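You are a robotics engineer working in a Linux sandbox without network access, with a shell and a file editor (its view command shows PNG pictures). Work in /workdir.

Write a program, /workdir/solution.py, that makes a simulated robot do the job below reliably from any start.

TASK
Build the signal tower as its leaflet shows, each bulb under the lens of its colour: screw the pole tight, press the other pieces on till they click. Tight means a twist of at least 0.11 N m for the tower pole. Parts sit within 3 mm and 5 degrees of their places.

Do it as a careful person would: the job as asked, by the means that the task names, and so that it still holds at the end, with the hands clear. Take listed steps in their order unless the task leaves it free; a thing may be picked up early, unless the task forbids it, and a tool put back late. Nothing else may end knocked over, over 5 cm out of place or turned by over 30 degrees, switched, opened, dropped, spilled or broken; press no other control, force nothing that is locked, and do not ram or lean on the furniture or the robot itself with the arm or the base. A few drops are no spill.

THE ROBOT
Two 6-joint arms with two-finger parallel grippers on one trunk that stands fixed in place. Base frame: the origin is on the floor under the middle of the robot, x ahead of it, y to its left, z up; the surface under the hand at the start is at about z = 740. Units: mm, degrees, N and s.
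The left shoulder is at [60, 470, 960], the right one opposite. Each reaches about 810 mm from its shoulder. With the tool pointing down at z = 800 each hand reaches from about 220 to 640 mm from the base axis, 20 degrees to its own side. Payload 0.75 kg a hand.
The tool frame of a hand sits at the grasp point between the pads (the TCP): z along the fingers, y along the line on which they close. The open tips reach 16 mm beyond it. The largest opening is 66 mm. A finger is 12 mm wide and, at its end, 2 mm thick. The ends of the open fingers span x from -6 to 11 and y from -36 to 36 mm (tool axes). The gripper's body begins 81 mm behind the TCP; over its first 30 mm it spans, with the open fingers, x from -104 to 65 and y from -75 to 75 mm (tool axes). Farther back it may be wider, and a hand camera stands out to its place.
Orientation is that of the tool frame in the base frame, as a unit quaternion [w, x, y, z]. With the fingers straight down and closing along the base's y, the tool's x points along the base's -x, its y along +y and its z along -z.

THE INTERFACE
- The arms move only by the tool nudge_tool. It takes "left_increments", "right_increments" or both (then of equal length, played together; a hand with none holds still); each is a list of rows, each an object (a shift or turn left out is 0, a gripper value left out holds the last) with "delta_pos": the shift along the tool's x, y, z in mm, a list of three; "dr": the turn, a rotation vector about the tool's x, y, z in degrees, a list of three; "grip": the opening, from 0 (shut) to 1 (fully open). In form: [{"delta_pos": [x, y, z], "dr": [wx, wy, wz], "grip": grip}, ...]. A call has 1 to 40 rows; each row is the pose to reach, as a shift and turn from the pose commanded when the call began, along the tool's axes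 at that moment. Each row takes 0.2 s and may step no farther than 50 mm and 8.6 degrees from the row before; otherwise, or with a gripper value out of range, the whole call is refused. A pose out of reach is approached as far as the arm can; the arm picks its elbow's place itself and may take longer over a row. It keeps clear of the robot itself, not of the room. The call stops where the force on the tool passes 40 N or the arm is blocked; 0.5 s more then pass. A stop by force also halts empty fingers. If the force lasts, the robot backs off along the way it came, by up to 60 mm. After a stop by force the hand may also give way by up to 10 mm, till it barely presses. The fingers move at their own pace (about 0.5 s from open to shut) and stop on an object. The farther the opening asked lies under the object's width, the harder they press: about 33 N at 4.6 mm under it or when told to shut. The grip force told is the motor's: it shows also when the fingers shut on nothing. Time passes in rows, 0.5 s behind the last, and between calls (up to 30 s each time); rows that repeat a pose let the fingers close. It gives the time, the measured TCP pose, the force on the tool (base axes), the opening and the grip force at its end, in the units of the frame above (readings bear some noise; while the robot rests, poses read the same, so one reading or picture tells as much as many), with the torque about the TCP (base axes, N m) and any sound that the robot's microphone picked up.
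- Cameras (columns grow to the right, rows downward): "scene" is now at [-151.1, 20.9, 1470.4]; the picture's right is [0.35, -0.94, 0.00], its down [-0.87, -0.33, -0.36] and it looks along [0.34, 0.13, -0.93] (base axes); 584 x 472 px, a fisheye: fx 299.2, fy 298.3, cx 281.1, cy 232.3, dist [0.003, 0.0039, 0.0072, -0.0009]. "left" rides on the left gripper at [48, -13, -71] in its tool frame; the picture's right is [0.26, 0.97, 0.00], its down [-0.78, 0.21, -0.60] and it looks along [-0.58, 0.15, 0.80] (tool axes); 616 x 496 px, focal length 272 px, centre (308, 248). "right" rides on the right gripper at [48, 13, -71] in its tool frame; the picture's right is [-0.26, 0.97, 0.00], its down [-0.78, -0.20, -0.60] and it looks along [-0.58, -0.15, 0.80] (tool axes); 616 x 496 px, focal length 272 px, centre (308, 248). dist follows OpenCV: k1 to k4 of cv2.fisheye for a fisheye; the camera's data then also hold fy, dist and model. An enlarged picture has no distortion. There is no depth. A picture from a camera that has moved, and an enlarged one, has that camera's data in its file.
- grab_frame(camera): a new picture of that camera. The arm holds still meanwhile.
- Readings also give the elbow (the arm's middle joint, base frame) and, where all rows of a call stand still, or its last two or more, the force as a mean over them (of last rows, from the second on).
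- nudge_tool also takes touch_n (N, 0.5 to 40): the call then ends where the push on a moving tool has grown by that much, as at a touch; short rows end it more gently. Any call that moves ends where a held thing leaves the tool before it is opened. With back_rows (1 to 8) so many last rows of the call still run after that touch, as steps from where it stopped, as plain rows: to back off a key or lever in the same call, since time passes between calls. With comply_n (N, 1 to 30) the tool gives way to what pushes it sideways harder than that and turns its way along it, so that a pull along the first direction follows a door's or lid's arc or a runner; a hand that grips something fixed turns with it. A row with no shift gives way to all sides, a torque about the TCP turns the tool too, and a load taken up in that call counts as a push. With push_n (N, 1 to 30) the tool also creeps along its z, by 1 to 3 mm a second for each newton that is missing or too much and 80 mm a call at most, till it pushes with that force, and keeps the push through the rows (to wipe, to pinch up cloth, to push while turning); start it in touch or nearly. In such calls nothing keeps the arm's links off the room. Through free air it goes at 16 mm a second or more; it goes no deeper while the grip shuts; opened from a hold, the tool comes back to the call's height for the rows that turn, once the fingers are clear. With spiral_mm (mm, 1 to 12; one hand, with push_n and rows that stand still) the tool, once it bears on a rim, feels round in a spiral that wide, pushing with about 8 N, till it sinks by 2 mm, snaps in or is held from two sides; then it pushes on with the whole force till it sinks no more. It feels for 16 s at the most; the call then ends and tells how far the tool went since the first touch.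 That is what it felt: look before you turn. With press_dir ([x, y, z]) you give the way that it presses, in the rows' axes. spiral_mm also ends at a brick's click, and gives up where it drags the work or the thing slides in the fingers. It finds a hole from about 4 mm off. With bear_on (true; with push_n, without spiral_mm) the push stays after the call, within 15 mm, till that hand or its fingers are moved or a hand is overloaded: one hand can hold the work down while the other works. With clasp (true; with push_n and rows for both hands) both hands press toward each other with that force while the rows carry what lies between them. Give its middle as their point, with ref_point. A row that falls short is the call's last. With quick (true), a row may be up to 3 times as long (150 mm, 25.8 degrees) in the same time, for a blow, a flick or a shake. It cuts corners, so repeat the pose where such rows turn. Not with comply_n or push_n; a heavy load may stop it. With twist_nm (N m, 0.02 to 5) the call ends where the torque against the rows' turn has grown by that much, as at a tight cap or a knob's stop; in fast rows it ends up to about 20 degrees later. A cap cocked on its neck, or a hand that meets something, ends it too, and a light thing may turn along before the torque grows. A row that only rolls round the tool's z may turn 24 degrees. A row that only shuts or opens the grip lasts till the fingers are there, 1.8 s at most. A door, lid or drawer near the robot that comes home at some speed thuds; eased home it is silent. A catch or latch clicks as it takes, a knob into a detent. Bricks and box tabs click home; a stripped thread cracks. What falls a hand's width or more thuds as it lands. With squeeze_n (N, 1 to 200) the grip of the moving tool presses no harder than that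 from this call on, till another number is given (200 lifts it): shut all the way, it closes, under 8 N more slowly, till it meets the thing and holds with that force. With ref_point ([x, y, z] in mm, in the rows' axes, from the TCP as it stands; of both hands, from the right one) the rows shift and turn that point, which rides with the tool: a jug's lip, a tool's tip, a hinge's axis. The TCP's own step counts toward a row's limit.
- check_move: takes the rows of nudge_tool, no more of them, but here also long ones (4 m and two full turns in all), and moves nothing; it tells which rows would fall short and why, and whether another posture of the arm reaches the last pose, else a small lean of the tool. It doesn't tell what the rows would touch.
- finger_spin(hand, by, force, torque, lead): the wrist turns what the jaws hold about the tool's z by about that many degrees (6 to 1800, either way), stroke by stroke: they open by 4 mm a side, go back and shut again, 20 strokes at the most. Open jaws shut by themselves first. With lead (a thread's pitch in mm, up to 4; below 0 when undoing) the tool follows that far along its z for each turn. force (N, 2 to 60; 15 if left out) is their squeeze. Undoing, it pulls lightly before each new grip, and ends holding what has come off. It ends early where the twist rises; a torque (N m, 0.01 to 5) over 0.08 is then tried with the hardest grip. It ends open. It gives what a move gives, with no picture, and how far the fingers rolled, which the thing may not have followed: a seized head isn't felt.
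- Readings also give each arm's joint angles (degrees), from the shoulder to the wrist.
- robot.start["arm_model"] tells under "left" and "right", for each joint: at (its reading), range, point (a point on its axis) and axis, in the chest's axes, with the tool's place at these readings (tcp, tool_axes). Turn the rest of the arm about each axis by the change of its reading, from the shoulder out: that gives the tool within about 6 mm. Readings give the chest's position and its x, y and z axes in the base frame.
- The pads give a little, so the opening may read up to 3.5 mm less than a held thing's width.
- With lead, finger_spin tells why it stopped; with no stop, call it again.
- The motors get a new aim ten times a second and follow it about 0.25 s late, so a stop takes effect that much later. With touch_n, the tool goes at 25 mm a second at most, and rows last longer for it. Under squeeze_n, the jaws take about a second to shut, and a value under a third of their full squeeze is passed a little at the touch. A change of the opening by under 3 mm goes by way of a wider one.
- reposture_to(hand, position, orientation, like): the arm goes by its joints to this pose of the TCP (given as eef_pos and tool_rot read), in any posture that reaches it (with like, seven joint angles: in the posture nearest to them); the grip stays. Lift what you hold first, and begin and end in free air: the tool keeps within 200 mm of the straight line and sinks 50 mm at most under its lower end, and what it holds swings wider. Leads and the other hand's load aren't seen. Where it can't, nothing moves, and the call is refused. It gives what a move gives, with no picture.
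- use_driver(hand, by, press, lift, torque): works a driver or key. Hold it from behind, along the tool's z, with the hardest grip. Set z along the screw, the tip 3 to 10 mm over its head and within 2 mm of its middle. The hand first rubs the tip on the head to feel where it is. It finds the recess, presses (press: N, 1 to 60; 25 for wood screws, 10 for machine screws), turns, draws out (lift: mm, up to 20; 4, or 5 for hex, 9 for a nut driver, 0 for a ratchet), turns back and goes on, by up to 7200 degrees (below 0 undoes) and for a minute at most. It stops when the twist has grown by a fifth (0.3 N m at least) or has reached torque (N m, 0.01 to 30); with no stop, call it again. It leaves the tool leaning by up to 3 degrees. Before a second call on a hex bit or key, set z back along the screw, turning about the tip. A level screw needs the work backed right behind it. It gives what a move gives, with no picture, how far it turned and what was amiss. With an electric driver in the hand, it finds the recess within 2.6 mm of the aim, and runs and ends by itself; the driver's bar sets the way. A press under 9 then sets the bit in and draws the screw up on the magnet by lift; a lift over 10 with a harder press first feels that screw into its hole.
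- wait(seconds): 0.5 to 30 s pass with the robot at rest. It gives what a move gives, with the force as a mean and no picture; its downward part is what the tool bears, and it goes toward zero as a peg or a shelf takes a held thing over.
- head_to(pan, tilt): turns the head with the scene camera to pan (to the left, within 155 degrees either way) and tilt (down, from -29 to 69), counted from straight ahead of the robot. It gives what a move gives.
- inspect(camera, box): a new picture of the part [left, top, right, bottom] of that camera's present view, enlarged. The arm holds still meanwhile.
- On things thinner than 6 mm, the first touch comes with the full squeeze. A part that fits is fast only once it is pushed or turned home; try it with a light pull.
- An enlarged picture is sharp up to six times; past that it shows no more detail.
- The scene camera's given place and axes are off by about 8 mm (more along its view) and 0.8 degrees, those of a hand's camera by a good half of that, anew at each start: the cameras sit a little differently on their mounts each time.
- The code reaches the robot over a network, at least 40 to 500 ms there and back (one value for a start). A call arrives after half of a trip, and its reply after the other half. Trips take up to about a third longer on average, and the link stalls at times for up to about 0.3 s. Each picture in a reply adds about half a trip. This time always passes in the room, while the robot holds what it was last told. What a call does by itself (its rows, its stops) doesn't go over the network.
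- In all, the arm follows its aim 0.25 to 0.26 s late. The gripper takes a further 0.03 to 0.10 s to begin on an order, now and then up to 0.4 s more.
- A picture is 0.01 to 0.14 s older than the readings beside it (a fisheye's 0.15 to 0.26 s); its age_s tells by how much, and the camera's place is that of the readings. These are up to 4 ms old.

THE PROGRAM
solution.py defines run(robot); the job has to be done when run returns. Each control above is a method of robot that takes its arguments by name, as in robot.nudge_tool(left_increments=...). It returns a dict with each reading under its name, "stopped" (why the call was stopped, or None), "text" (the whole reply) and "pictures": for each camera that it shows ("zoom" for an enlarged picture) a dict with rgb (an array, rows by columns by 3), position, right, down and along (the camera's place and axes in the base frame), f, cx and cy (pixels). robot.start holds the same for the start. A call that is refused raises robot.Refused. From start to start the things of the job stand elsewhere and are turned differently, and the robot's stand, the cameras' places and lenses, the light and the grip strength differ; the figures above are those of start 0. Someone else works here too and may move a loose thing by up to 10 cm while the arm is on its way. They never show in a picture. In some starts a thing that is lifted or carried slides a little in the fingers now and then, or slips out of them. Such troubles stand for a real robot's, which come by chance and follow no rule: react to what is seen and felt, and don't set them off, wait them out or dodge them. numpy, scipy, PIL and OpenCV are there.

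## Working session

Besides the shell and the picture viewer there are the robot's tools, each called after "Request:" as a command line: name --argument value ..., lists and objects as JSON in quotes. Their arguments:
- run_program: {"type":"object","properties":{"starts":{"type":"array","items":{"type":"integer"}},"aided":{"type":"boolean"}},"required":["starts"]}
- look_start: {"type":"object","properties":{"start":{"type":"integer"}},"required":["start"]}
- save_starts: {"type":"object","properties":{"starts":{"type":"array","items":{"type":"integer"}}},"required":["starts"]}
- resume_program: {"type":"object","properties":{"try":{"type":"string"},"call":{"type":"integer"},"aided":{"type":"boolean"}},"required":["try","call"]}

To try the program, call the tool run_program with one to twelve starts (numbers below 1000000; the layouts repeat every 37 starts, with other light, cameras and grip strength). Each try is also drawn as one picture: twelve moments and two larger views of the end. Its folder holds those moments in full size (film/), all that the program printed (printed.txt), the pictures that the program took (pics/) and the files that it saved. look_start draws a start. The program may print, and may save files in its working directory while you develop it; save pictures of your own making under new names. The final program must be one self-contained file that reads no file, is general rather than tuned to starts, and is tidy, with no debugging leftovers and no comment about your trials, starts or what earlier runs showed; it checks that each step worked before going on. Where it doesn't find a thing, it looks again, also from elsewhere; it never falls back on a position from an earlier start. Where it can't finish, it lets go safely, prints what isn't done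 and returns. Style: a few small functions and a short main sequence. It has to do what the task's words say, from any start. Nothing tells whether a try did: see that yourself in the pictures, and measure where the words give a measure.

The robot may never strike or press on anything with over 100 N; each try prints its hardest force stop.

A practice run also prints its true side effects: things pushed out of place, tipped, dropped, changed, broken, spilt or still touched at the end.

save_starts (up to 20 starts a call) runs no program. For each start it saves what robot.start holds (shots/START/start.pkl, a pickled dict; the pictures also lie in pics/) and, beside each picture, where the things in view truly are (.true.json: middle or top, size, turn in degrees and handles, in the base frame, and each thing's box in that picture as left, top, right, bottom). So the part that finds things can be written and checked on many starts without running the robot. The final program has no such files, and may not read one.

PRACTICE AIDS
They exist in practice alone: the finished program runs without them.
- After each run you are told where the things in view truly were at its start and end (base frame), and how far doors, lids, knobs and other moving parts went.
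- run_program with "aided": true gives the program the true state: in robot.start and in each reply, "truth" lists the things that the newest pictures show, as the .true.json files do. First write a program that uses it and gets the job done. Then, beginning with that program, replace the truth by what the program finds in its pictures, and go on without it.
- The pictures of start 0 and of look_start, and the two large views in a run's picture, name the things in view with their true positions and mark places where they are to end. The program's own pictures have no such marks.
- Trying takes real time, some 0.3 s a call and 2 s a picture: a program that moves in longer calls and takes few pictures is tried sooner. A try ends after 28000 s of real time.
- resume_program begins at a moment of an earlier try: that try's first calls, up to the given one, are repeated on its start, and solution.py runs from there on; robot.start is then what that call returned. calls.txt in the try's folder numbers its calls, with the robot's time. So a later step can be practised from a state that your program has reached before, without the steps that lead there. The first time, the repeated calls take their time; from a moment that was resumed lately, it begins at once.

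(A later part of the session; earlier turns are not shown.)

```bash
cd /workdir && cat dev/src/e_find.py dev/src/g_plan.py dev/src/h_bench.py
```

```text
# ---------------------------------------------------------------- finding the parts on the table

# Brightness, red less green and blue less green, as logarithms against the table's colour; then their spreads.
PAINTS = {'table': ((-0.1, 0.0, 0.0), (0.4, 0.13, 0.13)), 'mirror': ((-0.42, 0.0, 0.0), (0.25, 0.12, 0.12)),
          'matt': ((-0.6, 0.36, 0.13), (0.4, 0.12, 0.12)), 'gloss': ((-1.4, 0.05, 0.02), (0.45, 0.2, 0.15)),
          'light': ((0.1, 0.3, 0.1), (0.4, 0.13, 0.12)), 'green': ((-0.6, -0.65, -0.42), (0.7, 0.3, 0.2)),
          'amber': ((-0.4, 0.68, -0.68), (0.7, 0.25, 0.35)), 'red': ((-0.5, 1.1, 0.05), (0.7, 0.35, 0.2))}
CELL = 4.0
GRID = np.stack(np.broadcast_arrays(*np.ogrid[200:860:CELL, -520:520:CELL], TABLE_Z), axis=-1)


def mosaic(pictures):
    """Joins enlarged pictures of one camera into one."""
    f = min(picture['f'] for picture in pictures)
    corners = [(np.array([(0, 0), p['rgb'].shape[1::-1]]) - (p['cx'], p['cy'])) * f / p['f'] for p in pictures]
    low, high = np.min(corners, axis=(0, 1)), np.max(corners, axis=(0, 1))
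    rgb = np.zeros((*(high - low).astype(int)[::-1], 3), np.uint8)
    for picture, (corner, _) in zip(pictures, corners):
        placing = np.column_stack([np.eye(2) * f / picture['f'], corner - low])
        cv2.warpAffine(picture['rgb'], placing, rgb.shape[1::-1], rgb, borderMode=cv2.BORDER_TRANSPARENT)
    return {**pictures[0], 'rgb': rgb, 'f': f, 'cx': -low[0], 'cy': -low[1]}


def paint_maps(view):
    """For each paint, how much every pixel looks like it."""
    red, green, blue = np.log(view.rgb + 8).transpose(2, 0, 1)
    colours = np.dstack([(red + green + blue) / 3, red - green, blue - green])
    greenish = (colours[..., 1] < -0.18) & (np.abs(colours[..., 2] + 0.12) < 0.25) & (green > 4)
    colours -= np.median(colours[greenish], axis=0) if greenish.any() else 0
    return {name: np.exp(-0.5 * (((colours - np.float32(mean)) / np.float32(spread)) ** 2).sum(2))
            for name, (mean, spread) in PAINTS.items()}


def paint_score(view, maps, part, bases, axis):
    """How well the colours fit the part at each of these places, less how far its main colour runs on outside it."""
    near, side = across(axis, view.eye - bases[:, None])
    far_end, near_end = (0, part.shape.height)[::1 if (view.eye - bases.mean(0)) @ axis > 0 else -1]

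    def likeness(paint, radius, height, angles):
        t = np.radians(angles)[:, None]
        points = bases[:, None] + height * axis + radius * (np.cos(t) * near + np.sin(t) * side)
        return sample(maps[paint], view.pixels(points))

    inside = np.mean([likeness(*spot, [-65, -35, 0, 35, 65]).mean(1) for spot in part.paint], axis=0)
    paint, outer = part.paint[0][0], part.shape.radius + 8
    outside = np.hstack([likeness(paint, outer, part.paint[0][2], [-90, 90]), likeness(paint, outer, far_end, [0]),
                         likeness(paint, outer, near_end, [180])])
    return inside - 0.6 * outside.mean(1)


def table_mask(view, maps):
    """Which cells of the grid are table, with what stands on it closed over."""
    bare = (sample(maps['table'], view.pixels(GRID)) > 0.3) & view.frames(GRID)
    bare = np.pad(cv2.morphologyEx(bare.astype(np.uint8), cv2.MORPH_OPEN, np.ones((3, 3))), 40)
    return cv2.morphologyEx(bare, cv2.MORPH_CLOSE, np.ones((36, 36)))[41:-39, 41:-39] > 0


def candidates_for(view, maps, part, axis, table):
    """Up to three places where both the colours and the outline of the part fit, each with its merit."""
    (paint, radius, height), shape = part.paint[0], part.shape
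    bases = shape.resting(GRID, axis)
    marks = bases + radius * across(axis, view.eye - bases)[0] + height * axis
    likely = table & (sample(maps[paint], view.pixels(marks)) > 0.15)
    bases = bases[likely][view.uncovered(marks[likely])][:30000]
    scores = paint_score(view, maps, part, bases, axis) if len(bases) else np.zeros(1)
    for _ in range(3):
        if scores.max() < 0.3:
            return
        base, colour, height = bases[scores.argmax()], scores.max(), pivot_height(shape)
        scores[distance(bases, base) < 30] = 0
        fit = locate(view, shape, base, axis, max(8, 0.4 * shape.radius), 1.0 if axis is UP else 3.0)
        ray = fit.base + height * fit.axis - view.eye
        if fit.score > 0.4:
            place = on_table(view.eye + ray * (base + height * axis - view.eye)[2] / ray[2])
            yield colour + 2 * fit.score + 0.15 * (axis is UP), part, place, same_tilt(fit.axis, axis)


def find_parts(view, maps, parts, suspects):
    """The place and axis of each part that the view shows clearly. The suspects may have fallen over."""
    table, found = table_mask(view, maps), {}
    for group in ([part for part in parts if part.name == 'foot'], parts, parts):
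        candidates = [candidate for part in group if part.name not in found
                      for axis in (rest_axes(part.shape) if part.name in suspects else [UP])
                      for candidate in candidates_for(view, maps, part, axis, table)]
        for _, part, place, axis in sorted(candidates, key=lambda candidate: -candidate[0]):
            if part.name not in found and all(distance(place, other) > 28 for other, _ in found.values()):
                found[part.name] = place, axis
                view.covers.append(part.shape.cover(part.shape.resting(place, axis), axis))
    return found


def fit_at_rest(view, shape, place):
    """Of all the ways in which a shape may rest near this place, the fit and the axis that explain the most edges."""
    def merit(fit):
        points = shape.outline(fit.base, fit.axis, view.eye)[0]
        return (fit.score - GOOD_FIT) * np.sum(view.frames(points) & view.uncovered(points))

    rough = sorted((locate(view, shape, shape.resting(place, axis), axis, 40) for axis in rest_axes(shape)), key=merit)
    fit = max((locate(view, shape, fit.base, fit.axis, 6, 6) for fit in rough[-6:]), key=merit)
    return fit, same_tilt(fit.axis, max(rest_axes(shape), key=lambda axis: axis @ fit.axis))


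def leaflet_posts(table):
    """Upright cylinders (x, y, radius, top) that stand for what rises behind the free table, as the leaflets do."""
    behind = np.maximum.accumulate(table, axis=0) & ~table
    depth = cv2.distanceTransform(behind.astype(np.uint8), cv2.DIST_L2, 5) * CELL
    posts = []
    for inset, radius, height in ((20, 20, 110), (60, 30, 270)):
        for contour in cv2.findContours(np.uint8(depth > inset), cv2.RETR_EXTERNAL, cv2.CHAIN_APPROX_NONE)[0]:
            posts += [(*GRID[row, column, :2], radius, TABLE_Z + height) for column, row in contour[::6, 0]]
    return posts


# ---------------------------------------------------------------- keeping clear of things

FINGER_POINTS = [(x, side * (OPEN_WIDTH / 2 + y), z) for side in (1, -1)
                 for z, thick, far, near in ((15, 2, 0, 10), (3, 8, -5, 12), (-10, 13, -10, 14), (-24, 20, -15, 17),
                                             (-42, 32, -21, 26), (-60, 36, -28, 32))
                 for y in (0, thick) for x in (far, (far + near) / 2, near)]
BODY_POINTS = [(x, side * y, z) for side in (1, -1) for z in (-81, -115)
               for x, y in ((-104, 0), (-104, 28), (-70, 28), (-38, 50), (-38, 75), (0, 75), (38, 75), (38, 50), (0, 0))]
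CAMERA_POINTS = [(65, y, z) for y in (-32, 0, 32) for z in (-62, -110)]
TOOL_POINTS = np.array(FINGER_POINTS + BODY_POINTS + CAMERA_POINTS, float)
EASY = 9  # the cost up to which a grasp has room and reach enough
APPROACH_Z = TABLE_Z + 100  # from this height down, a hand steers by its camera


def clearance(hand, poses, posts):
    """The least room between the arm with its load, in any of these poses, and the posts or the table."""
    balls = []
    for position, axes in poses:
        places = linkage(hand.shoulder, joints_for(hand.shoulder, position, axes))[0]
        tool = np.column_stack([position + TOOL_POINTS @ axes.T, np.zeros(len(TOOL_POINTS))])
        arm = [np.r_[places[3] + t * (places[2] - places[3]), 38] for t in (0, 0.15, 0.3, 0.5, 0.75)]
        arm += [np.r_[position - back * axes[:, 2], 42] for back in (130, 165)]
        if hand.load:
            base, axis = position + axes @ hand.grasped[0], axes @ hand.grasped[1]
            rim = hand.load.shape.radius * np.array(across(axis, np.array([1.0, 0.3, 0.1])))
            arm += [np.r_[base + z * axis + offset, 0] for z in (0, hand.load.shape.height) for offset in (*rim, *-rim)]
        balls += [tool, arm]
    over_table = min((np.array(group)[len(FINGER_POINTS):, 2] - TABLE_Z).min() for group in balls[::2])
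    balls = np.vstack(balls)
    beside, above = distance(balls[:, None, :2], posts[:, :2]) - posts[:, 2], balls[:, 2:3] - posts[:, 3]
    gaps = np.where((beside > 0) & (above > 0), np.hypot(beside, above), np.maximum(beside, above))
    return min(over_table, (gaps - balls[:, 3:]).min())


def strain(hand, pose):
    """By how many millimetres and degrees the pose is beyond what the arm can take."""
    position, axes = reachable(hand.shoulder, pose)
    return distance(position, pose[0]) + np.linalg.norm(turn_vector(axes.T @ pose[1]))


def travel(hand, pose, posts, **options):
    """Up, across and down to a true pose, no higher than it takes to pass everything with room to spare."""
    start, end, routes = hand.aim, (pose[0], hand.error.T @ pose[1]), []
    for height in np.arange(max(hand.read[0][2], end[0][2]), TABLE_Z + 400, 20):
        rise, fall = ([reachable(hand.shoulder, step) for step in straight(a, raised(a, max(0, height + 12 - a[0][2])))]
                      for a in (start, end))
        crossing = swing(hand.shoulder, rise[-1], fall[-1])
        room = min(clearance(hand, rise[-1:] + crossing, posts) - 40, clearance(hand, rise + fall, posts) - 8, 0)
        routes.append((room, rise + crossing + fall[-2::-1] + [reachable(hand.shoulder, end)]))
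        if room == 0:
            break
    hand.play(max(routes, key=lambda route: route[0])[1], **options)


def grasp_pose(part, base, axes, axis=UP):
    """The tool's pose that grips a part, with the finger tips just clear of what it rests on."""
    pad, height = PAD * [part.shape is not POLE, 1, 1], part.shape.resting(part.hold * axis, axis)[2]
    tip_depth = max((axes @ (pad - tip))[2] for tip in (TIP_NEAR, TIP_FAR))
    return base + part.hold * axis + max(0, tip_depth + 2 - height) * UP - axes @ pad, axes


def approach(pose):
    """Where the way to a grasp begins: back along the fingers, so that the camera has the part in view."""
    return drawn_back(pose, max(50, APPROACH_Z - pose[0][2]) / -pose[1][2, 2])


def grasp_cost(hand, part, spot, axes, posts, axis=UP):
    """What speaks against gripping or setting down like this: too little room, or too long a reach."""
    low = grasp_pose(part, part.shape.resting(spot, axis), axes, axis)
    high = approach(low)
    overreach = strain(hand, low) + 0.3 * max(strain(hand, high), strain(hand, raised(low, 70)))
    if overreach > 12:
        return np.inf
    above = [raised(low, height) for height in (45, 100, 170, 240)] + [raised(high, height) for height in (80, 160)]
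    room = clearance(hand, [low] + straight(low, high) + [reachable(hand.shoulder, pose) for pose in above], posts)
    failed = sum(np.linalg.norm(turn_vector(axes.T @ other)) < 40 for other in hand.misses)
    return overreach + 4 * failed + 0.2 * max(0, 25 - room) + 1.0 * max(0, 12 - room) + 5 * max(0, 4 - room)


def best_grasp(hand, part, base, lean, posts, limit=np.inf):
    """The cost and the axes of the best way to grip with this lean, turned as little as can be."""
    best = limit, None
    for offset in sorted(range(-150, 151, 15), key=abs):
        if 0.02 * abs(offset) < best[0]:
            axes = tool_axes(hand.heading(base) + offset, lean)
            best = min(best, (0.02 * abs(offset) + grasp_cost(hand, part, base, axes, posts), axes), key=lambda b: b[0])
    return best if best[1] is not None else (np.inf, None)


Plan = namedtuple('Plan', 'cost hand lean axes')


def plan_grasp(hands, part, base, posts, lean_cost):
    """Chooses the hand, the lean and the heading for a pick. lean_cost(hand, lean) stands for what follows it."""
    best = Plan(np.inf, None, None, None)
    options = [(lean_cost(hand, lean), hand, lean) for hand in hands if hand.radial(base) < 790
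               for lean in range(0, 50, 4)]
    for later, hand, lean in sorted(options, key=lambda option: option[0]):
        if later < best.cost:
            cost, axes = best_grasp(hand, part, base, lean, posts, best.cost - later)
            best = min(best, Plan(later + cost, hand, lean, axes), key=lambda plan: plan.cost)
    return best


def over_tower(hand, part, base, lean, gap):
    """The pose that holds the part this far above its seat."""
    return grasp_pose(part, base + (part.seat + gap) * UP, tool_axes(hand.heading(base), lean))


def safe_gap(part):
    """How far above its seat a part is well over all of the tower."""
    return tower_shape(PARTS.index(part)).height - part.seat + 22


def mounting_cost(hand, part, base, lean):
    """What speaks against this lean at the tower. Some lean lets the camera see past the part; the pole takes none."""
    overreach = strain(hand, over_tower(hand, part, base, lean, 0)) \
        + 0.4 * strain(hand, over_tower(hand, part, base, lean, safe_gap(part)))
    if overreach > 12 or (part.shape is POLE and lean):
        return np.inf
    return overreach + (0 if part.shape is POLE else 0.15 * abs(lean - (8 if part.shape is COLLAR else 16)))


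# ---------------------------------------------------------------- what is where

def tower_posts(base, count):
    return [(*base[:2], FOOT.radius, TABLE_Z + 14), (*base[:2], 26, TABLE_Z + tower_shape(count).height)]


class Bench:
    """The hands, the places of the tower and the loose parts, and how many parts the tower has."""

    def __init__(self, robot):
        self.robot, self.hands = robot, [Hand(robot, side) for side in ('left', 'right')]
        self.places, self.site, self.built, self.leaflets = {}, np.zeros(3), 1, []
        self.offset, self.room = np.zeros(3), None  # from the head camera's places to the arms'; map of free table
        self.watcher = None  # the hand that saw the tower last
        self.axes, self.suspects = defaultdict(lambda: UP), set()  # how each part rests; those that may have fallen

    @property
    def tower(self):
        return PARTS[0]._replace(shape=tower_shape(self.built))

    @property
    def loose(self):
        return PARTS[self.built:]

    @property
    def open_joints(self):
        """How many of the pressed-on parts are not fast, going by the sounds."""
        return max(self.built - 3, 0) - sum(hand.snaps - hand.sounds.count('pop') for hand in self.hands)

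    def posts(self, *without):
        """All that stands on the table as upright cylinders (x, y, radius, top)."""
        posts = [(*self.places[part.name][:2], radius, TABLE_Z + height)
                 for part in self.loose if part.name in self.places and part.name not in without
                 for _, radius, height in [part.shape.bulk(0, self.axes[part.name])]]
        if 'foot' in self.places and 'foot' not in without:
            posts += tower_posts(self.places['foot'], self.built)
        return np.array(posts + [np.add(post, [*self.offset[:2], 0, 0]) for post in self.leaflets] + [(0, 0, 0, 0)])

    def shift_by(self, shift):
        self.offset = self.offset + shift
        self.places.update({name: place + shift for name, place in self.places.items() if name != 'foot'})

    def room_at(self, points):
        """How far these points are from the table's edges and the leaflet."""
        return sample(self.room, ((points - self.offset - GRID[0, 0]) / CELL)[None, :, 1::-1])[0]

    def nearest_hand(self, spot):
        return min(self.hands, key=lambda hand: hand.radial(spot))

    def park(self, *hands):
        for hand in hands or self.hands:
            spot = np.array([300, 1.06 * hand.shoulder[1], TABLE_Z + 330])
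            if distance(hand.aim[0], spot) > 15:
                travel(hand, (spot, tool_axes(0, 10)), self.posts(), grip=1)

    def only(self, hand):
        self.park(*[other for other in self.hands if other is not hand])

    def survey(self):
        """Finds the tower and the loose parts with the head camera, and with the hands' what that one misses."""
        self.park()
        wide = self.robot.head_to(pan=0, tilt=55)['pictures'].get('scene') or self.robot.start['pictures']['scene']
        boxes = [np.tile([wide['cx'], wide['cy']], 2) + wide['f'] * np.array([x - 0.25, -0.34, x + 0.25, 0.16])
                 for x in (-0.4, 0, 0.4)]
        view = View(mosaic([self.robot.inspect(camera='scene', box=box.round().astype(int).tolist())['pictures']['zoom']
                            for box in boxes]))
        maps, wanted = paint_maps(view), [self.tower] + self.loose
        if self.room is None:
            table = table_mask(view, maps)
            self.room = cv2.distanceTransform(table.astype(np.uint8), cv2.DIST_L2, 5) * np.float32(CELL)
            self.leaflets = leaflet_posts(table)
        missing = self.note(find_parts(view, maps, wanted, self.suspects), wanted, self.offset)
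        last_places = [self.places[part.name] for part in missing if part.name in self.places]
        for spot in last_places + [on_table(spot) for spot in product((400, 600), (-200, 0, 200))]:
            if missing:
                missing = self.search_at(spot, missing)
        self.park()
        for part in missing:
            self.places.pop(part.name, None)
        self.suspects.update(part.name for part in missing if part.name != 'foot')

    def note(self, found, wanted, shift):
        """Notes those of the wanted parts that were found, and gives the others."""
        for name in found.keys() & {part.name for part in wanted}:
            self.places[name], self.axes[name] = found[name][0] + shift, found[name][1]
        return [part for part in wanted if part.name not in found]

    def look_at(self, spot, radius, sought):
        """A hand's view of the table round the spot, and the parts that should be in it besides those sought."""
        hand = self.nearest_hand(spot)
        self.only(hand)
        position = spot - 150 * unit((spot - hand.shoulder) * [1, 1, 0]) + 300 * UP
        travel(hand, (position, tool_axes(hand.heading(spot), 24)), self.posts(), grip=1)
        view, known = hand.look((spot, radius, 50)), self.places.keys() - {part.name for part in sought}
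        return view, [part for part in [self.tower] + self.loose if part.name in known and view.frames(self.places[part.name])]

    def search_at(self, spot, missing):
        """Looks for the missing parts with a hand's camera, and gives those that are still missing."""
        view, others = self.look_at(spot, 150, missing)
        seen = find_parts(view, paint_maps(view), others + missing, self.suspects)
        drifts = [self.places[part.name] - seen[part.name][0] for part in others if part.name in seen]
        drifts = [drift for drift in drifts if np.linalg.norm(drift) < 50] or [np.zeros(3)]
        return self.note(seen, missing, np.median(drifts, axis=0))

    def place_of(self, part):
        if part.name not in self.places:
            raise Trouble(f'the {part.name} is nowhere to be seen')
        return self.places[part.name]
```

```bash
cd /workdir && cat dev/src/i_skills.py dev/src/j_site.py dev/tail.py dev/summ.py
```

```text
# ---------------------------------------------------------------- picking up and setting down

def sight(hand, part, base, spread, axis=UP):
    """Finds a resting part near base with the hand's camera and levels the hand by it. Gives its base and axis."""
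    bottom, radius, height = part.shape.bulk(base, axis)
    view = hand.look((bottom - 0.5 * spread * UP, radius + spread + 6, height + spread))
    fit = locate(view, part.shape, base, axis, spread, np.interp(spread, (10, 20, 35, 40), (1.5, 3, 3, 6)))
    if fit.score < GOOD_FIT or angle_between(fit.axis, axis) > 12:
        raise Trouble(f'the {part.name} is not where it was')
    axis = same_tilt(fit.axis, axis)
    return hand.level_by(fit, axis), axis


def close_on(bench, hand, part, axes):
    """Steers the hand round the part and shuts it."""
    planned = axis = bench.axes[part.name]
    base = part.shape.resting(bench.place_of(part), axis)
    bench.only(hand)
    hand.misses.append(axes)
    pose = grasp_pose(part, base, axes, axis)
    travel(hand, approach(pose), bench.posts(), grip=1)
    clear = TABLE_Z + part.shape.bulk(base, axis)[2] - pose[0][2] + 28
    for spread, gap, tolerance in ((35, clear + 6, 2.5), (10, clear - 10, 2.5), (6, 10, 3), (6, 0, 2)):
        base, axis = sight(hand, part, base, spread, axis)
        pose = drawn_back(grasp_pose(part, base, align(planned, axis) @ axes, axis), gap)
        hand.settle(pose, tolerance, run_in=gap > clear)
        if distance(hand.read[0], pose[0]) > 15:
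            raise Trouble(f'the {hand.side} hand does not get to the {part.name}')
    hand.note_held(base, axis)
    hand.grip(0, squeeze_n=FIRM)
    if abs(hand.width + 1 - part.width) > 4:
        raise Trouble(f'the fingers missed the {part.name}')
    hand.misses.clear()


def sight_held(hand, part, *bodies):
    """Sees anew how the part sits between the fingers, where it may have slid down. Gives the view."""
    (base, axis), fits = hand.held, []
    bottom, radius, height = part.shape.bulk(base, axis)
    view = hand.look((bottom - 25 * UP, radius + 12, height + 33), *bodies)
    for slide in np.arange(0, part.shape.height - part.hold + 12, 11):
        fits.append(locate(view, part.shape, base - slide * UP, axis, 8))
        if fits[-1].score > SURE_FIT:
            break
    fit = max(fits, key=lambda one: one.score)
    if fit.score < GOOD_FIT or hand.width < part.width - 6:
        raise Trouble(f'the {part.name} is not in the fingers as it should be')
    hand.note_held(fit.base, fit.axis)
    view.covers.append(part.shape.cover(fit.base, fit.axis))
    return view


def pick(bench, hand, part, axes):
    bench.suspects.add(part.name)
    close_on(bench, hand, part, axes)
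    hand.load = part
    hand.rise(35)
    sight_held(hand, part)


def carrying(hand, base, axes, axis=UP):
    """The pose, near to these axes, that holds the load with this base and axis."""
    axes = align(axes @ hand.grasped[1], axis) @ axes
    return base - axes @ hand.grasped[0], axes


def set_down(bench, hand, spot, axes, axis=UP):
    """Lowers the load till the table stops it, and lets go."""
    part = hand.load
    base = part.shape.resting(spot, axis)
    travel(hand, carrying(hand, base + 55 * UP, axes, axis), bench.posts(part.name), may_stop=True)
    bench.places[part.name], bench.axes[part.name] = spot, axis
    with suppress(Trouble):
        sight_held(hand, part)
        hand.settle(carrying(hand, base + 22 * UP, axes, axis), 2)
    for _ in range(15):
        before = hand.read[0][2]
        hand.press(raised(hand.aim, -6), 0, may_stop=True)
        if before - hand.read[0][2] < 2:
            break
    hand.let_go()
    hand.rise(70)


def way_distance(points, start, end):
    along = np.clip((points - start) @ (end - start) / max(distance(start, end) ** 2, 1), 0, 1)
    return distance(points, start + np.multiply.outer(along, end - start))


def free_spots(bench, part):
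    """Places on the table with room for the part and the fingers, off the tower's site and the foot's way there."""
    spots = GRID[::4, ::4].reshape(-1, 3) + bench.offset
    posts = bench.posts(part.name)
    room = (distance(spots[:, None, :2], posts[:, :2]) - posts[:, 2]).min(1) - part.shape.radius
    way = way_distance(spots, bench.places.get('foot', bench.site), bench.site)
    return spots[(room > 30) & (bench.room_at(spots) > 50) & (way > 105) & (distance(spots, bench.site) > 140)
                 & (np.abs(spots[:, 1]) < 360) & (spots[:, 0] < 600)]


def mounting_plan(bench, part, place):
    """The best grasp for mounting the part from this place, when its turn has come."""
    earlier = PARTS[:PARTS.index(part)]
    posts = np.vstack([bench.posts(part.name, *(one.name for one in earlier)), tower_posts(bench.site, len(earlier))])
    return plan_grasp(bench.hands, part, place, posts, lambda hand, lean: mounting_cost(hand, part, bench.site, lean))


def relay_plan(bench, part):
    """A grasp, a free spot and the axes there, to bring a part to where it is out of the way and easy to mount."""
    place, posts, spots = bench.place_of(part), bench.posts(part.name), free_spots(bench, part)
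    builders = [hand for hand in bench.hands if min(mounting_cost(hand, part, bench.site, lean) for lean in (0, 16, 32)) < 4]
    stretch = np.min([np.abs(hand.radial(spots) - 460) for hand in builders or bench.hands], axis=0)
    ranks, best = distance(spots, place) + 4 * np.maximum(stretch - 90, 0), (np.inf, None)
    for _ in range(14):
        if best[0] < 6 or not np.isfinite(ranks).any():
            break
        spot = spots[ranks.argmin()]
        ranks[distance(spots, spot) < 40] = np.inf
        later = mounting_plan(bench, part, spot).cost
        if later < best[0]:
            plan = plan_grasp(bench.hands, part, place, posts,
                              lambda hand, lean: 0.04 * abs(lean - 8) + best_grasp(hand, part, spot, lean, posts, 6)[0])
            if later + plan.cost < best[0]:
                best = later + plan.cost, (plan, spot, best_grasp(plan.hand, part, spot, plan.lean, posts)[1])
    return best


def move_aside(bench, part):
    cost, found = relay_plan(bench, part)
    if cost > 60:
        raise Trouble(f'there is no way to move the {part.name} aside')
    plan, spot, axes = found
    pick(bench, plan.hand, part, plan.axes)
    set_down(bench, plan.hand, spot, axes)
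    bench.suspects.discard(part.name)


def spots_near(bench, part):
    """The part's own place, then free ones ever farther from it."""
    spots, chosen = free_spots(bench, part), [bench.place_of(part)]
    for spot in spots[np.argsort(distance(spots, chosen[0]))]:
        if distance(chosen, spot).min() > 20 + 0.2 * distance(spot, chosen[0]):
            chosen.append(spot)
    return chosen[:30]


def put_back(bench, hand):
    """Sets the load down on the nearest free place that the hand reaches."""
    part, posts = hand.load, bench.posts(hand.load.name)
    lean = np.clip(-np.degrees(np.arctan2(hand.grasped[1][0], -hand.grasped[1][2])), -40, 48)
    for limit, spot in product((EASY, 60), spots_near(bench, part)):
        axes = best_grasp(hand, part, spot, lean, posts, limit)[1]
        if axes is not None:
            return set_down(bench, hand, spot, axes, axes @ hand.grasped[1])
    raise Trouble(f'there is no room to put the {part.name} back')


# ---------------------------------------------------------------- standing a fallen part up

def fallen_grasps(bench, part):
    """The ways to grip a fallen part across its axis: the cost, the hand, its axes, its lean and the part's lean."""
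    place, axis, posts = bench.place_of(part), bench.axes[part.name], bench.posts(part.name)
    headings = np.degrees(np.arctan2(axis[1], axis[0])) + np.arange(0, 360, 180 if axis[2] > -0.99 else 30)
    for hand, heading, lean in product(bench.hands, headings, (0, -20, 20, -32, -38, -45, 38, 45, 50)):
        axes, (x, _, z) = tool_axes(heading, lean), axis @ leaning(heading, 0)
        yield grasp_cost(hand, part, place, axes, posts, axis), hand, axes, lean, np.degrees(np.arctan2(-x, z))


def raising_cost(hand, part, spot, axis, posts):
    """What speaks against the grasp from which a quarter turn stands a lying part up."""
    heading = np.degrees(np.arctan2(axis[1], axis[0]))
    return min(grasp_cost(hand, part, spot, axes, posts, axis) for axes in (tool_axes(heading, -38), tool_axes(heading + 180, 45)))


def turning_plan(bench, part):
    """A grasp, and the way to set the part down: about upright if that can be, else on its side, ready for that."""
    posts, spots, best = bench.posts(part.name), spots_near(bench, part), (90, None)
    grasps = sorted(fallen_grasps(bench, part), key=lambda grasp: grasp[0])
    for goal, (cost, hand, axes, lean, tilt) in product((10, -10, 90, -90), grasps):
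        lean, halfway = (lean + goal - tilt + 180) % 360 - 180, abs(goal) == 90
        for spot, offset in product(spots, (0, 45, -45, 90, -90, 135, -135)) if abs(lean) < 51 else ():
            total = cost + 15 * halfway + 0.01 * distance(spot, spots[0]) + 0.05 * max(0, abs(hand.radial(spot) - 470) - 50)
            if total + 2 < best[0]:
                heading = hand.heading(spot) + offset
                end_axes, axis = tool_axes(heading, lean), leaning(heading, goal) @ UP
                total += grasp_cost(hand, part, spot, end_axes, posts, axis)
                total += raising_cost(hand, part, spot, axis, posts) if halfway and total < best[0] else 0
                best = min(best, (total, (hand, axes, (spot, end_axes, axis))), key=lambda plan: plan[0])
    if best[1] is None:
        raise Trouble(f'there is no way to stand the {part.name} up')
    return best[1]


def see_how_it_rests(bench, part):
    """Notes the place and the axis of a part that may have fallen, from a close look with its neighbours masked."""
    place, shape = bench.place_of(part), part.shape
    view, others = bench.look_at(place, 85, [part])
    find_parts(view, paint_maps(view), others, ())
    fit, axis = fit_at_rest(view, shape, place)
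    if fit.score < GOOD_FIT:
        raise Trouble(f'the {part.name} is not seen clearly')
    base = bench.nearest_hand(place).level_by(fit, axis)
    bench.places[part.name], bench.axes[part.name] = on_table(base + shape.height / 2 * axis), axis


def stand_up(bench, part):
    """Turns a part by a quarter at a time till it is upright."""
    for _ in range(5):
        see_how_it_rests(bench, part)
        if bench.axes[part.name][2] > 0.95:
            return bench.suspects.discard(part.name)
        hand, axes, ending = turning_plan(bench, part)
        pick(bench, hand, part, axes)
        set_down(bench, hand, *ending)
    raise Trouble(f'the {part.name} does not stay upright')


# ---------------------------------------------------------------- bringing the foot to where the arms can build on it

UPRIGHT_REACH = 574  # from a shoulder, for a hand that points straight down


def in_the_way(bench, site):
    """The loose parts that the foot would run into on its way to the site."""
    foot = bench.place_of(PARTS[0])
    return [part for part in bench.loose if part.name in bench.places and distance(site, foot) > 1
            and way_distance(bench.places[part.name], foot, site) < FOOT.radius + part.shape.radius + 14]


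def choose_site(bench):
    """A place that one hand reaches pointing straight down and the other leaning, with few parts in the way."""
    foot, spots = bench.place_of(PARTS[0]), GRID[::2, ::2].reshape(-1, 3) + bench.offset
    spots = np.vstack([foot, spots[bench.room_at(spots) > FOOT.radius + 10]])
    near, far = np.sort([hand.radial(spots) for hand in bench.hands], axis=0)
    places = np.array([bench.places[part.name] for part in bench.loose if part.name in bench.places] + [np.zeros(3)])

    def cost(k):
        crowding = np.clip((125 - distance(places, spots[k])) / 12, 0, 3).sum()
        dragging = (k > 0) * (8 + 0.02 * distance(spots[k], foot))
        return dragging + 5 * len(in_the_way(bench, spots[k])) + crowding + 0.0025 * max(0, far[k] - 560) ** 2

    return spots[min(np.flatnonzero((near < UPRIGHT_REACH - 8) & (far < 760)), key=cost, default=0)]


def drag_plan(bench):
    foot, posts = bench.place_of(PARTS[0]), bench.posts('foot')
    stations = [foot + share * (bench.site - foot) for share in (0.35, 0.7, 1)]
    return plan_grasp(bench.hands, PARTS[0], foot, posts, lambda hand, lean: 0.05 * lean + max(
        grasp_cost(hand, PARTS[0], spot, tool_axes(hand.heading(spot), lean), posts) for spot in stations))


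def drag_foot(bench, plan):
    """The foot is too heavy to lift, so a hand slides it along by its hexagon."""
    hand = plan.hand
    close_on(bench, hand, PARTS[0], plan.axes)
    hand.play([raised(hand.aim, 15)])
    for _ in range(4):
        base = hand.held[0]
        missing = (bench.site - base) * [1, 1, 0]
        if np.linalg.norm(missing) < 6:
            break
        spin = turn((hand.heading(bench.site) - hand.heading(base)) * UP)
        hand.play(straight(hand.aim, (hand.aim[0] + missing, spin @ hand.aim[1]), 8, 2))
    bench.places['foot'] = on_table(hand.held[0])
    hand.let_go()
    hand.rise(60)
    sight_tower(bench, hand, plan.lean, 35)


def foot_is_placed(bench):
    foot = bench.place_of(PARTS[0])
    return distance(foot, bench.site) < 20 and bench.nearest_hand(foot).radial(foot) < UPRIGHT_REACH + 6


def place_foot(bench):
    bench.site = choose_site(bench)
    if not foot_is_placed(bench):
        for part in in_the_way(bench, bench.site):
            move_aside(bench, part)
        plan = drag_plan(bench)
        if plan.cost > 60:
            raise Trouble('no hand can slide the foot nearer')
        drag_foot(bench, plan)
    if not foot_is_placed(bench):
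        raise Trouble('the foot is out of reach')
    bench.site = bench.place_of(PARTS[0])


def clear_site(bench):
    """Moves the parts aside that would be hard to get at once the tower stands tall."""
    for part in bench.loose:
        if part.name in bench.places and distance(bench.places[part.name], bench.site) < 190:
            cost = mounting_plan(bench, part, bench.places[part.name]).cost
            if cost > EASY and relay_plan(bench, part)[0] < cost:
                move_aside(bench, part)




# ======== dev harness
import time as _time, traceback as _tb, pickle as _pk
cv2.setNumThreads(1)
np.set_printoptions(suppress=True, precision=1, linewidth=250)
_F = open('log.txt', 'w', buffering=1); _S = dict(n=0, t=0, truth={}, k=0, hand=None, bench=None)
_TN = {'foot': 'tower foot', 'collar': 'foot collar', 'pole': 'tower pole', 'housing': 'terminal housing', 'buzzer': 'tower buzzer', 'cover': 'top cover'}
def _log(*a): print('#%d t%.0f c%.0f' % (_S['n'], _S['t'], _time.process_time()), *a, file=_F)
_print = print
def print(*a, **k):
    if 'file' not in k: _log('PRINT', *a)
    _print(*a, **k)
def _tr(name):
    t = _S['truth'].get(_TN.get(name, name))
    return '' if not t else '%s(%d %d %d t%d)' % (name, *t['centre'][:2], t['foot_top_z'][0], t['tilt'])
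class _Proxy:
    def __init__(s, r): s._r, s.start, s.Refused = r, r.start, r.Refused
    def __getattr__(s, name):
        def call(**kw):
            if _S['t'] > _S.get('limit', 1700): raise RuntimeError('dev time limit')
            try: r = getattr(s._r, name)(**kw)
            except s.Refused as e: _log('REFUSED', name, e); raise
            _S['n'] += 1; _S['t'] = r.get('t', _S['t'])
            if r.get('pictures'): _S['truth'] = {t['name']: t for t in r.get('truth') or []}
            extra = [l[:200] for l in r['text'].split('\n') if l and not l.startswith(('t:', 'left_', 'right_', 'chest', 'head pan', 'left joints', 'right joints', 'stops so far'))]
            if (name == 'nudge_tool' and (extra or r['stopped'])) or 'heard' in r['text']: _log('   !!', name if name != 'nudge_tool' else '', (r['stopped'] or '')[:70], [e for e in extra if not e.startswith('stopped')])
            if name == 'nudge_tool': _S['reply'] = r
            if name == 'inspect' and kw['camera'] != 'scene':
                h = _S['hand']; e0, a0 = camera_of(h.lens); p0 = np.array(s.start[h.side + '_eef_pos']); R0 = Rotation.from_quat(np.roll(s.start[h.side + '_tool_rot'], -1)).as_matrix()
                e, a = camera_of(r['pictures']['zoom']); d = e - h.read[0] - h.read[1] @ R0.T @ (e0 - p0); w = turn_vector(a @ (h.read[1] @ R0.T @ a0).T)
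                if np.linalg.norm(d) > 0.5 or np.linalg.norm(w) > 0.3: _log('   DRIFT', d, w)
            return r
        return call
_locate = locate
def locate(view, shape, base, axis, spread, tilt=3.0):
    fit = _locate(view, shape, base, axis, spread, tilt)
    if _S.get('quiet'): return fit
    name = [p.name.split()[-1] for p in PARTS if p.shape is shape][:1] or ['tower']
    _S['k'] += 1; who = _S.get('part')
    _log('   fit', name[0], 'sc %.2f' % fit.score, 'moved', fit.base + pivot_height(shape) * fit.axis - base - pivot_height(shape) * axis, 'tilt %.1f' % angle_between(fit.axis, axis), 'base', fit.base, _tr('foot' if name[0] in ('tower', 'foot') else who if who and who.endswith(name[0]) else name[0]))
    im = getattr(view, '_im', None)
    if im is None: im = view._im = (255 * (view.rgb[..., ::-1] / 255.) ** 0.65).astype(np.uint8)
    P = shape.outline(fit.base, fit.axis, view.eye, 1.5)[0]; P = P[view.uncovered(P)]
    for u, v in view.pixels(P):
        if abs(u) < 3000 and abs(v) < 3000: cv2.circle(im, (int(u * 16), int(v * 16)), 12, (0, 255, 255) if name[0] in ('tower', 'foot') else (255, 0, 255), -1, cv2.LINE_AA, 4)
    cv2.putText(im, '#%d %.2f' % (_S['n'], fit.score), (4, 40 if name[0] in ('tower', 'foot') else 20), 0, 0.6, (0, 0, 255), 2)
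    cv2.imwrite('fit%04d.jpg' % _S['n'], im, [cv2.IMWRITE_JPEG_QUALITY, 85])
    _VIEWS.append(dict(n=_S['n'], eye=view.eye, axes=view.axes, name=name[0], base=base, axis=axis, spread=spread, tilt=tilt, fit=tuple(fit), built=_S['bench'].built, pose=_S['hand'].pose, width=_S['hand'].width, part=who))
    return fit
_VIEWS = []
_fit_at_rest = fit_at_rest
def fit_at_rest(view, shape, place):
    _S['quiet'] = True
    try: fit, axis = _fit_at_rest(view, shape, place)
    finally: _S['quiet'] = False
    im = (255 * (view.rgb[..., ::-1] / 255.) ** 0.7).astype(np.uint8)
    for u, v in view.pixels(shape.outline(fit.base, fit.axis, view.eye, 2)[0]): cv2.circle(im, (int(u), int(v)), 1, (255, 0, 255), -1)
    cv2.imwrite('rest%04d.jpg' % _S['n'], im)
    _log('REST sc %.2f' % fit.score, 'axis', axis, 'mid', fit.base + shape.height / 2 * fit.axis, _tr(_S['part']))
    return fit, axis
_find_parts = find_parts
def find_parts(view, maps, parts, suspects):
    _S['quiet'] = True
    try: found = _find_parts(view, maps, parts, suspects)
    finally: _S['quiet'] = False
    im = (255 * (view.rgb[..., ::-1] / 255.) ** 0.7).astype(np.uint8)
    for p in parts:
        if p.name in found:
            for u, v in view.pixels(p.shape.outline(p.shape.resting(*found[p.name]), found[p.name][1], view.eye, 2)[0]): cv2.circle(im, (int(u), int(v)), 1, (255, 0, 255), -1)
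    cv2.imwrite('find%04d.jpg' % _S['n'], im)
    _log('found', ' '.join('%s(%d %d%s)' % (k, *v[0][:2], '' if v[1][2] > 0.999 else ' t%d h%d' % (angle_between(v[1], UP), np.degrees(np.arctan2(v[1][1], v[1][0])))) for k, v in found.items()), 'missing', [p.name for p in parts if p.name not in found], 'suspects', [(n, _tr(n)) for n in suspects if n in [p.name for p in parts]])
    return found
def _short(a):
    if isinstance(a, Part): return a.name
    if isinstance(a, Hand): return a.side
    if isinstance(a, Plan): return '%s lean %s cost %.1f' % (a.hand and a.hand.side, a.lean, a.cost)
    if isinstance(a, np.ndarray): return str(a) if a.ndim == 1 else 'R'
    if isinstance(a, float): return '%.3f' % a
    if isinstance(a, (int, float, bool, str)) or a is None: return str(a)
    return ''
def _wrap(name, after=False):
    f = globals()[name]
    def g(*a, **k):
        for x in a:
            if isinstance(x, Part) and name in ('pick', 'mount', 'press_from_side', 'stand_up', 'seat_miss'): _S['part'] = x.name
        if not after: _log(name.upper(), *map(_short, a))
        r = f(*a, **k)
        if after: _log(name.upper(), *map(_short, a), '->', _short(r), _tr(_S.get('part', '')), _tr('foot'))
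        return r
    globals()[name] = g
for _n in 'mount move_aside drag_foot pick set_down sight_tower put_on screw_tight empty_hands put_back press_from_side make_fast centre_collar press_fast stand_up recover'.split(): _wrap(_n)
for _n in 'seat_miss press_home choose_site firm_up'.split(): _wrap(_n, True)
_turning_plan = turning_plan
def turning_plan(bench, part):
    hand, axes, (spot, end, axis) = r = _turning_plan(bench, part)
    _log('TURNING', part.name, hand.side, 'from', bench.places[part.name], bench.axes[part.name], 'z', axes[:, 2], 'to', spot, 'z', end[:, 2], 'axis', axis)
    return r
def _wrapm(name, text):
    f = getattr(Hand, name)
    def g(s, *a, **k):
        _S['hand'] = s; n = _S['n']; r = f(s, *a, **k)
        if text: _log('  ', name, s.side[0], text(s, a, _S['n'] - n))
        return r
    setattr(Hand, name, g)
_force = lambda s: 'F %s T %s' % (np.array(_S['reply'][s.side + '_wrist_force']), _S['reply'][s.side + '_torque'])
_wrapm('look', None)
_wrapm('settle', lambda s, a, n: 'n%d miss %s lag %s' % (n, a[0][0] - s.read[0], s.aim[0] - s.read[0]))
_wrapm('press', lambda s, a, n: '%sN read %s held %s %s' % (a[1], s.read[0], s.held[0] if s.grasped else '', _force(s)))
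_wrapm('grip', lambda s, a, n: '%s w %.1f gf %s read %s' % (a[0], s.width, _S['reply'][s.side + '_grip_force'], s.read[0]))
_wrapm('roll', lambda s, a, n: '%.0f -> %.0f lag %.1f read %s %s' % (a[0], roll_of(s), roll_of(s) - joints_for(s.shoulder, *s.read)[5], s.read[0], _force(s)))
_wrapm('glide', lambda s, a, n: 'miss %s turn %s' % (a[0][0] - s.read[0], turn_vector(a[0][1] @ s.read[1].T)))
_wrapm('level_by', lambda s, a, n: 'E %s' % turn_vector(s.error))
_MOVES = []
_send = Hand.send
def _sendlog(s, poses, *a, **k):
    import sys as _sys
    before = s.aim, s.read; t0 = _S['t']
    try: return _send(s, poses, *a, **k)
    finally:
        f = _sys._getframe(1); chain = []
        while f and len(chain) < 7: chain.append(f.f_code.co_name); f = f.f_back
        _MOVES.append(dict(n=_S['n'], t0=t0, t=_S['t'], side=s.side, before=before, poses=poses, aim=s.aim, read=s.read, load=s.load and s.load.name, chain=chain, F=_S.get('reply', {}).get(s.side + '_wrist_force')))
Hand.send = _sendlog
_binit = Bench.__init__
def _bi(s, robot): _S['bench'] = s; _binit(s, robot)
Bench.__init__ = _bi
_run = run
def run(robot):
    try: _run(_Proxy(robot))
    except Exception: _log(_tb.format_exc()); _print('CRASH', _tb.format_exc().splitlines()[-1])
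    finally: _pk.dump(_VIEWS, open('views.pkl', 'wb')); _pk.dump(_MOVES, open('moves.pkl', 'wb')); _log('END')
import re,glob,sys
for d in sorted(glob.glob(f'/workdir/runs/{sys.argv[1]}_start*'),key=lambda d:int(d.split('start')[1])):
    L=open(d+'/log.txt').read().splitlines(); cur=''; ev=[]; tw=[]; col=[]; snaps=pops=0; incol=False
    for l in L:
        m=re.search(r' MOUNT +(.*)',l)
        if m: cur=m.group(1).strip(); incol=False
        if 'CENTRE_COLLAR' in l: incol=True
        if 'PRESS_FROM_SIDE' in l: cur='side '+l.split('SIDE')[1].strip(); ev.append(cur)
        if 'PRESS_FAST' in l and not cur.startswith('side'): ev.append('refast')
        m=re.search(r"heard: ([^']*)",l)
        if m:
            snaps+=m.group(1).count('snap'); pops+=m.group(1).count('pop')
            if m.group(1)!='snap' or cur.startswith('side') or ev[-1:]==['refast']: ev.append('%s<%s>'%(cur if not cur.startswith('side') else '',m.group(1)))
        m=re.search(r'FIRM_UP.*-> (\S+)',l)
        if m: tw.append(m.group(1))
        m=re.search(r'SEAT_MISS \w+ collar.*-> \[([^\]]*)\]',l)
        if m and incol: col.append('%.1f'%sum(float(x)**2 for x in m.group(1).split())**.5)
        if incol and 'PRESS_HOME' in l: col.append('reset')
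        if 'PRINT' in l and 'is built' not in l: ev.append('!'+l.split('PRINT')[1][:70])
        if 'passed its limit' in l and '!!' in l: ev.append('FORCE@'+l.split()[0])
        if 'PRESS_HOME' in l and '-> False' in l: ev.append(cur+' retry')
        if 'TURNING' in l: ev.append('turn')
        if 'Error' in l: ev.append(l[:80])
    print(d.split('/')[-1],L[-1].split()[1],'net',snaps-pops,'twist',*tw,'collar',*col,'|',*ev)
```

```bash
cd /workdir && python dev/summ.py 029; grep -n -A42 "MOUNT  green bulb" runs/029_start19/log.txt | tail -26 | cut -c1-200; grep -n -A75 "MOUNT  green bulb" runs/029_start19/log.txt | tail -33 | cut -c1-200
```

```text
029_start10 t997 net 9 twist 0.206 collar 3.6 3.6 3.5 3.5 reset 1.8 | green bulb<pop> refast green bulb<snap> amber bulb<pop, snap> side housing <snap>
029_start11 t1215 net 9 twist 0.166 collar 1.8 1.8 1.8 2.7 reset reset 2.8 2.8 2.8 reset 1.1 | pole retry green lens<snap, pop> refast amber bulb<snap> side housing <snap>
029_start12 t1109 net 9 twist 0.268 collar 3.4 3.4 3.4 3.4 reset 0.9 | housing retry amber bulb<pop> side housing <snap>
029_start13 t1379 net 9 twist 0.138 0.201 collar 2.7 2.8 2.8 2.9 reset 1.6 | ! Trouble: the green bulb is not where it was. green bulb<pop> refast green bulb<snap> green lens<snap, pop> refast amber bulb<snap> side housing <snap>
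029_start14 t956 net 9 twist 0.115 0.248 collar 3.1 2.9 2.8 2.8 reset 0.9 | amber bulb<pop> side housing <snap>
029_start15 t1314 net 9 twist 0.168 collar 1.8 2.6 2.8 2.8 reset 2.2 2.2 2.2 reset 0.9 | green bulb<pop> refast green bulb<snap> green lens<snap, pop> refast amber bulb<snap> ! Trouble: the cover is not where it was. side housing <snap>
029_start16 t1084 net 9 twist 0.310 collar 2.2 2.2 3.3 3.4 reset 2.7 1.5 1.5 reset 1.3 | amber lens<snap, pop> refast red bulb<snap> side housing <snap>
029_start17 t897 net 9 twist 0.263 collar 3.0 3.0 3.2 3.2 reset 1.6 | green lens<pop> refast amber bulb<snap> side housing <snap>
029_start18 t1087 net 9 twist 0.239 collar 1.0 1.0 | green lens<snap, pop> refast amber bulb<snap> side housing <snap>
029_start19 t935 net 9 twist 0.192 collar 2.6 2.7 2.8 2.8 reset 1.6 | green bulb<pop> refast green bulb<snap> green bulb<pop> refast green bulb<snap> green bulb<pop> refast green bulb<snap> green lens<snap, pop> refast amber bulb<snap> side housing <snap>
029_start20 t1030 net 9 twist 0.188 collar 0.8 1.0 | amber bulb<snap, pop> refast amber lens<snap> side housing <snap>
029_start21 t816 net 9 twist 0.210 collar 1.3 1.3 | amber bulb<pop> side housing <snap>
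351-#251 t460 c76    DRIFT [-0.6  0.2 -0.2] [-0.1 -0.  -0. ]
352-#251 t460 c76    fit bulb sc 0.62 moved [ 0.5 -0.2 -0.2] tilt 0.4 base [ 413.7 -156.1  740.5] green bulb(416 -157 740 t0)
353-#251 t460 c76    level_by r E [ 0.3  1.5 -0. ]
354-#252 t461 c76    settle r n1 miss [-0.9  0.3 -0.7] lag [ 2.2 -2.4 -7.1]
355-#253 t463 c76    grip r 0 w 16.6 gf 30.5 read [ 417.5 -155.1  763.7]
356-#254 t464 c76    glide r miss [ 1.7 -1.2 -0.4] turn [-0.4 -0.4  0.1]
357-#255 t464 c76    fit bulb sc 0.65 moved [-1.2 -0.8  1.6] tilt 1.0 base [ 411.6 -154.4  776.9] green bulb(414 -156 775 t1)
358-#255 t464 c76 PUT_ON  right 4
359-#257 t468 c77    DRIFT [-0.3 -0.6 -0.3] [-0.  -0.1 -0.1]
360-#257 t468 c77    fit bulb sc 0.64 moved [ 0.  -0.6 -0.7] tilt 0.1 base [329.7 -17.8 895.3] green bulb(331 -18 894 t1)
361-#257 t468 c78    fit tower sc 0.61 moved [-2.2  1.1  0.9] tilt 0.5 base [322.8 -16.9 740. ] foot(325 -16 740 t0)
362-#257 t468 c78    level_by r E [ 0.2  0.3 -0. ]
363-#258 t472 c78    settle r n1 miss [ 1.3 -1.3 -0.8] lag [ -2.6  -0.8 -10.4]
364-#259 t472 c78    DRIFT [-0.3 -0.4 -0.4] [-0.  -0.1 -0.1]
365-#259 t472 c78    fit bulb sc 0.64 moved [-0.4 -0.7  0.1] tilt 0.6 base [322.6 -15.2 877.9] green bulb(324 -15 877 t0)
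366-#259 t472 c79    fit tower sc 0.65 moved [-0.1 -0.4  0.3] tilt 0.1 base [324.  -16.4 740.3] foot(325 -16 740 t0)
367-#259 t472 c79    level_by r E [ 0.2  0.4 -0. ]
368-#262 t479 c79    settle r n3 miss [ 0.7 -0.   1.8] lag [-0.9 -0.9 -7.5]
369-#263 t479 c79    DRIFT [ 0.1 -0.7  0.2] [-0.1  0.  -0. ]
370-#263 t479 c79    fit bulb sc 0.65 moved [-0.1 -0.9  0.2] tilt 0.6 base [323.2 -17.1 866.7] green bulb(325 -17 865 t1)
371-#263 t479 c80    fit tower sc 0.66 moved [ 0.1 -0.5  0.3] tilt 0.1 base [324.  -16.7 740.6] foot(325 -16 740 t0)
372-#263 t479 c80    level_by r E [ 0.3  0.4 -0. ]
373-#265 t484 c80    settle r n2 miss [-0.3 -0.3 -0.5] lag [-2.2 -1.5 -9.7]
374-#266 t484 c80    DRIFT [ 0.1 -0.7 -0.2] [-0. -0.  0.]
375-#266 t484 c80    fit bulb sc 0.67 moved [ 0.1 -0.8 -0.1] tilt 0.2 base [324.5 -17.  869. ] green bulb(326 -17 868 t1)
376-#266 t484 c80    fit tower sc 0.66 moved [0.  0.3 0. ] tilt 0.0 base [324.  -16.3 740.6] foot(325 -16 740 t0)
377-#266 t484 c80    level_by r E [ 0.3  0.4 -0. ]
378-#267 t487 c80    press r 0N read [325.7 -13.  880.8] held [323.5 -16.4 858.6] F [-1.4 -3.6  3.6] T [-0.17, 0.11, 0.03]
379-#268 t488 c80    !!   ['heard: snap']
380-#268 t488 c80    press r 3N read [326.1 -12.5 879.6] held [324.  -15.9 857.4] F [2.9 4.5 9.1] T [-0.15, 0.13, 0.02]
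381-#268 t488 c80 PRESS_HOME right 0 -> True green bulb(326 -17 868 t1) foot(325 -16 740 t0)
382-#269 t489 c80    !!   ['heard: pop']
383-#270 t490 c80    grip r 1 w 65.8 gf 0.1 read [325.8 -12.7 878.6]
384-#270 t490 c80 PRESS_FAST right 12
385-#271 t495 c80    grip r 0 w 17.3 gf 9.2 read [325.6 -12.4 878.6]
386-#272 t496 c80    press r 3N read [325.6 -12.5 878.5] held [323.4 -15.8 856.3] F [2.2 3.8 1.6] T [-0.15, 0.06, 0.0]
387-#273 t497 c80    !!   ['heard: snap']
388-#273 t497 c80    press r 6N read [325.7 -12.7 878.5] held [323.5 -16.1 856.3] F [6.1 9.7 8.5] T [-0.15, -0.02, 0.02]
389-#274 t498 c80    !!   ['heard: pop']
390-#275 t500 c80    grip r 1 w 66.1 gf 0.1 read [325.  -12.7 879. ]
391-#275 t500 c80 PRESS_FAST right 12
392-#276 t504 c80    grip r 0 w 17.1 gf 8.4 read [325.7 -13.  879.3]
393-#277 t505 c80    !!   ['heard: snap']
394-#277 t505 c80    press r 3N read [325.6 -12.9 879.2] held [323.4 -16.3 857. ] F [3.6 6.  4. ] T [-0.17, 0.1, 0.02]
395-#278 t506 c80    !!   ['heard: pop']
396-#279 t507 c80    grip r 1 w 65.8 gf 0.0 read [325.6 -13.2 879.7]
397-#279 t507 c80 PRESS_FAST right 12
398-#280 t512 c80    !!   ['heard: snap']
399-#280 t512 c80    grip r 0 w 17.0 gf 9.5 read [326.  -12.3 881.2]
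400-#282 t514 c80    grip r 1 w 65.9 gf 0.0 read [325.9 -12.5 881.2]
401-#283 t516 c80    glide r miss [ 0.9  0.7 -1.3] turn [ 0.1 -0.1 -0. ]
402-#283 t516 c80 MOUNT  green lens
403-#283 t516 c81 SIGHT_TOWER  left 16 30
404-#286 t527 c81    DRIFT [-0.5  0.1 -0.9] [-0.  -0.1  0. ]
405-#286 t527 c82    fit tower sc 0.66 moved [3.6 7.6 1.9] tilt 0.5 base [329.6 -10.7 741.9] foot(325 -16 740 t0)
406-#286 t527 c82    level_by l E [ 1.1 -2.5 -0. ]
407-#286 t527 c82 PICK  left green lens R
408-#288 t531 c83    DRIFT [-0.1 -0.2 -0.6] [-0.1 -0.  -0. ]
409-#288 t531 c83    fit lens sc 0.69 moved [ 0.   2.9 -0.5] tilt 0.5 base [358.1 229.6 739.5] green lens(356 225 740 t0)
```

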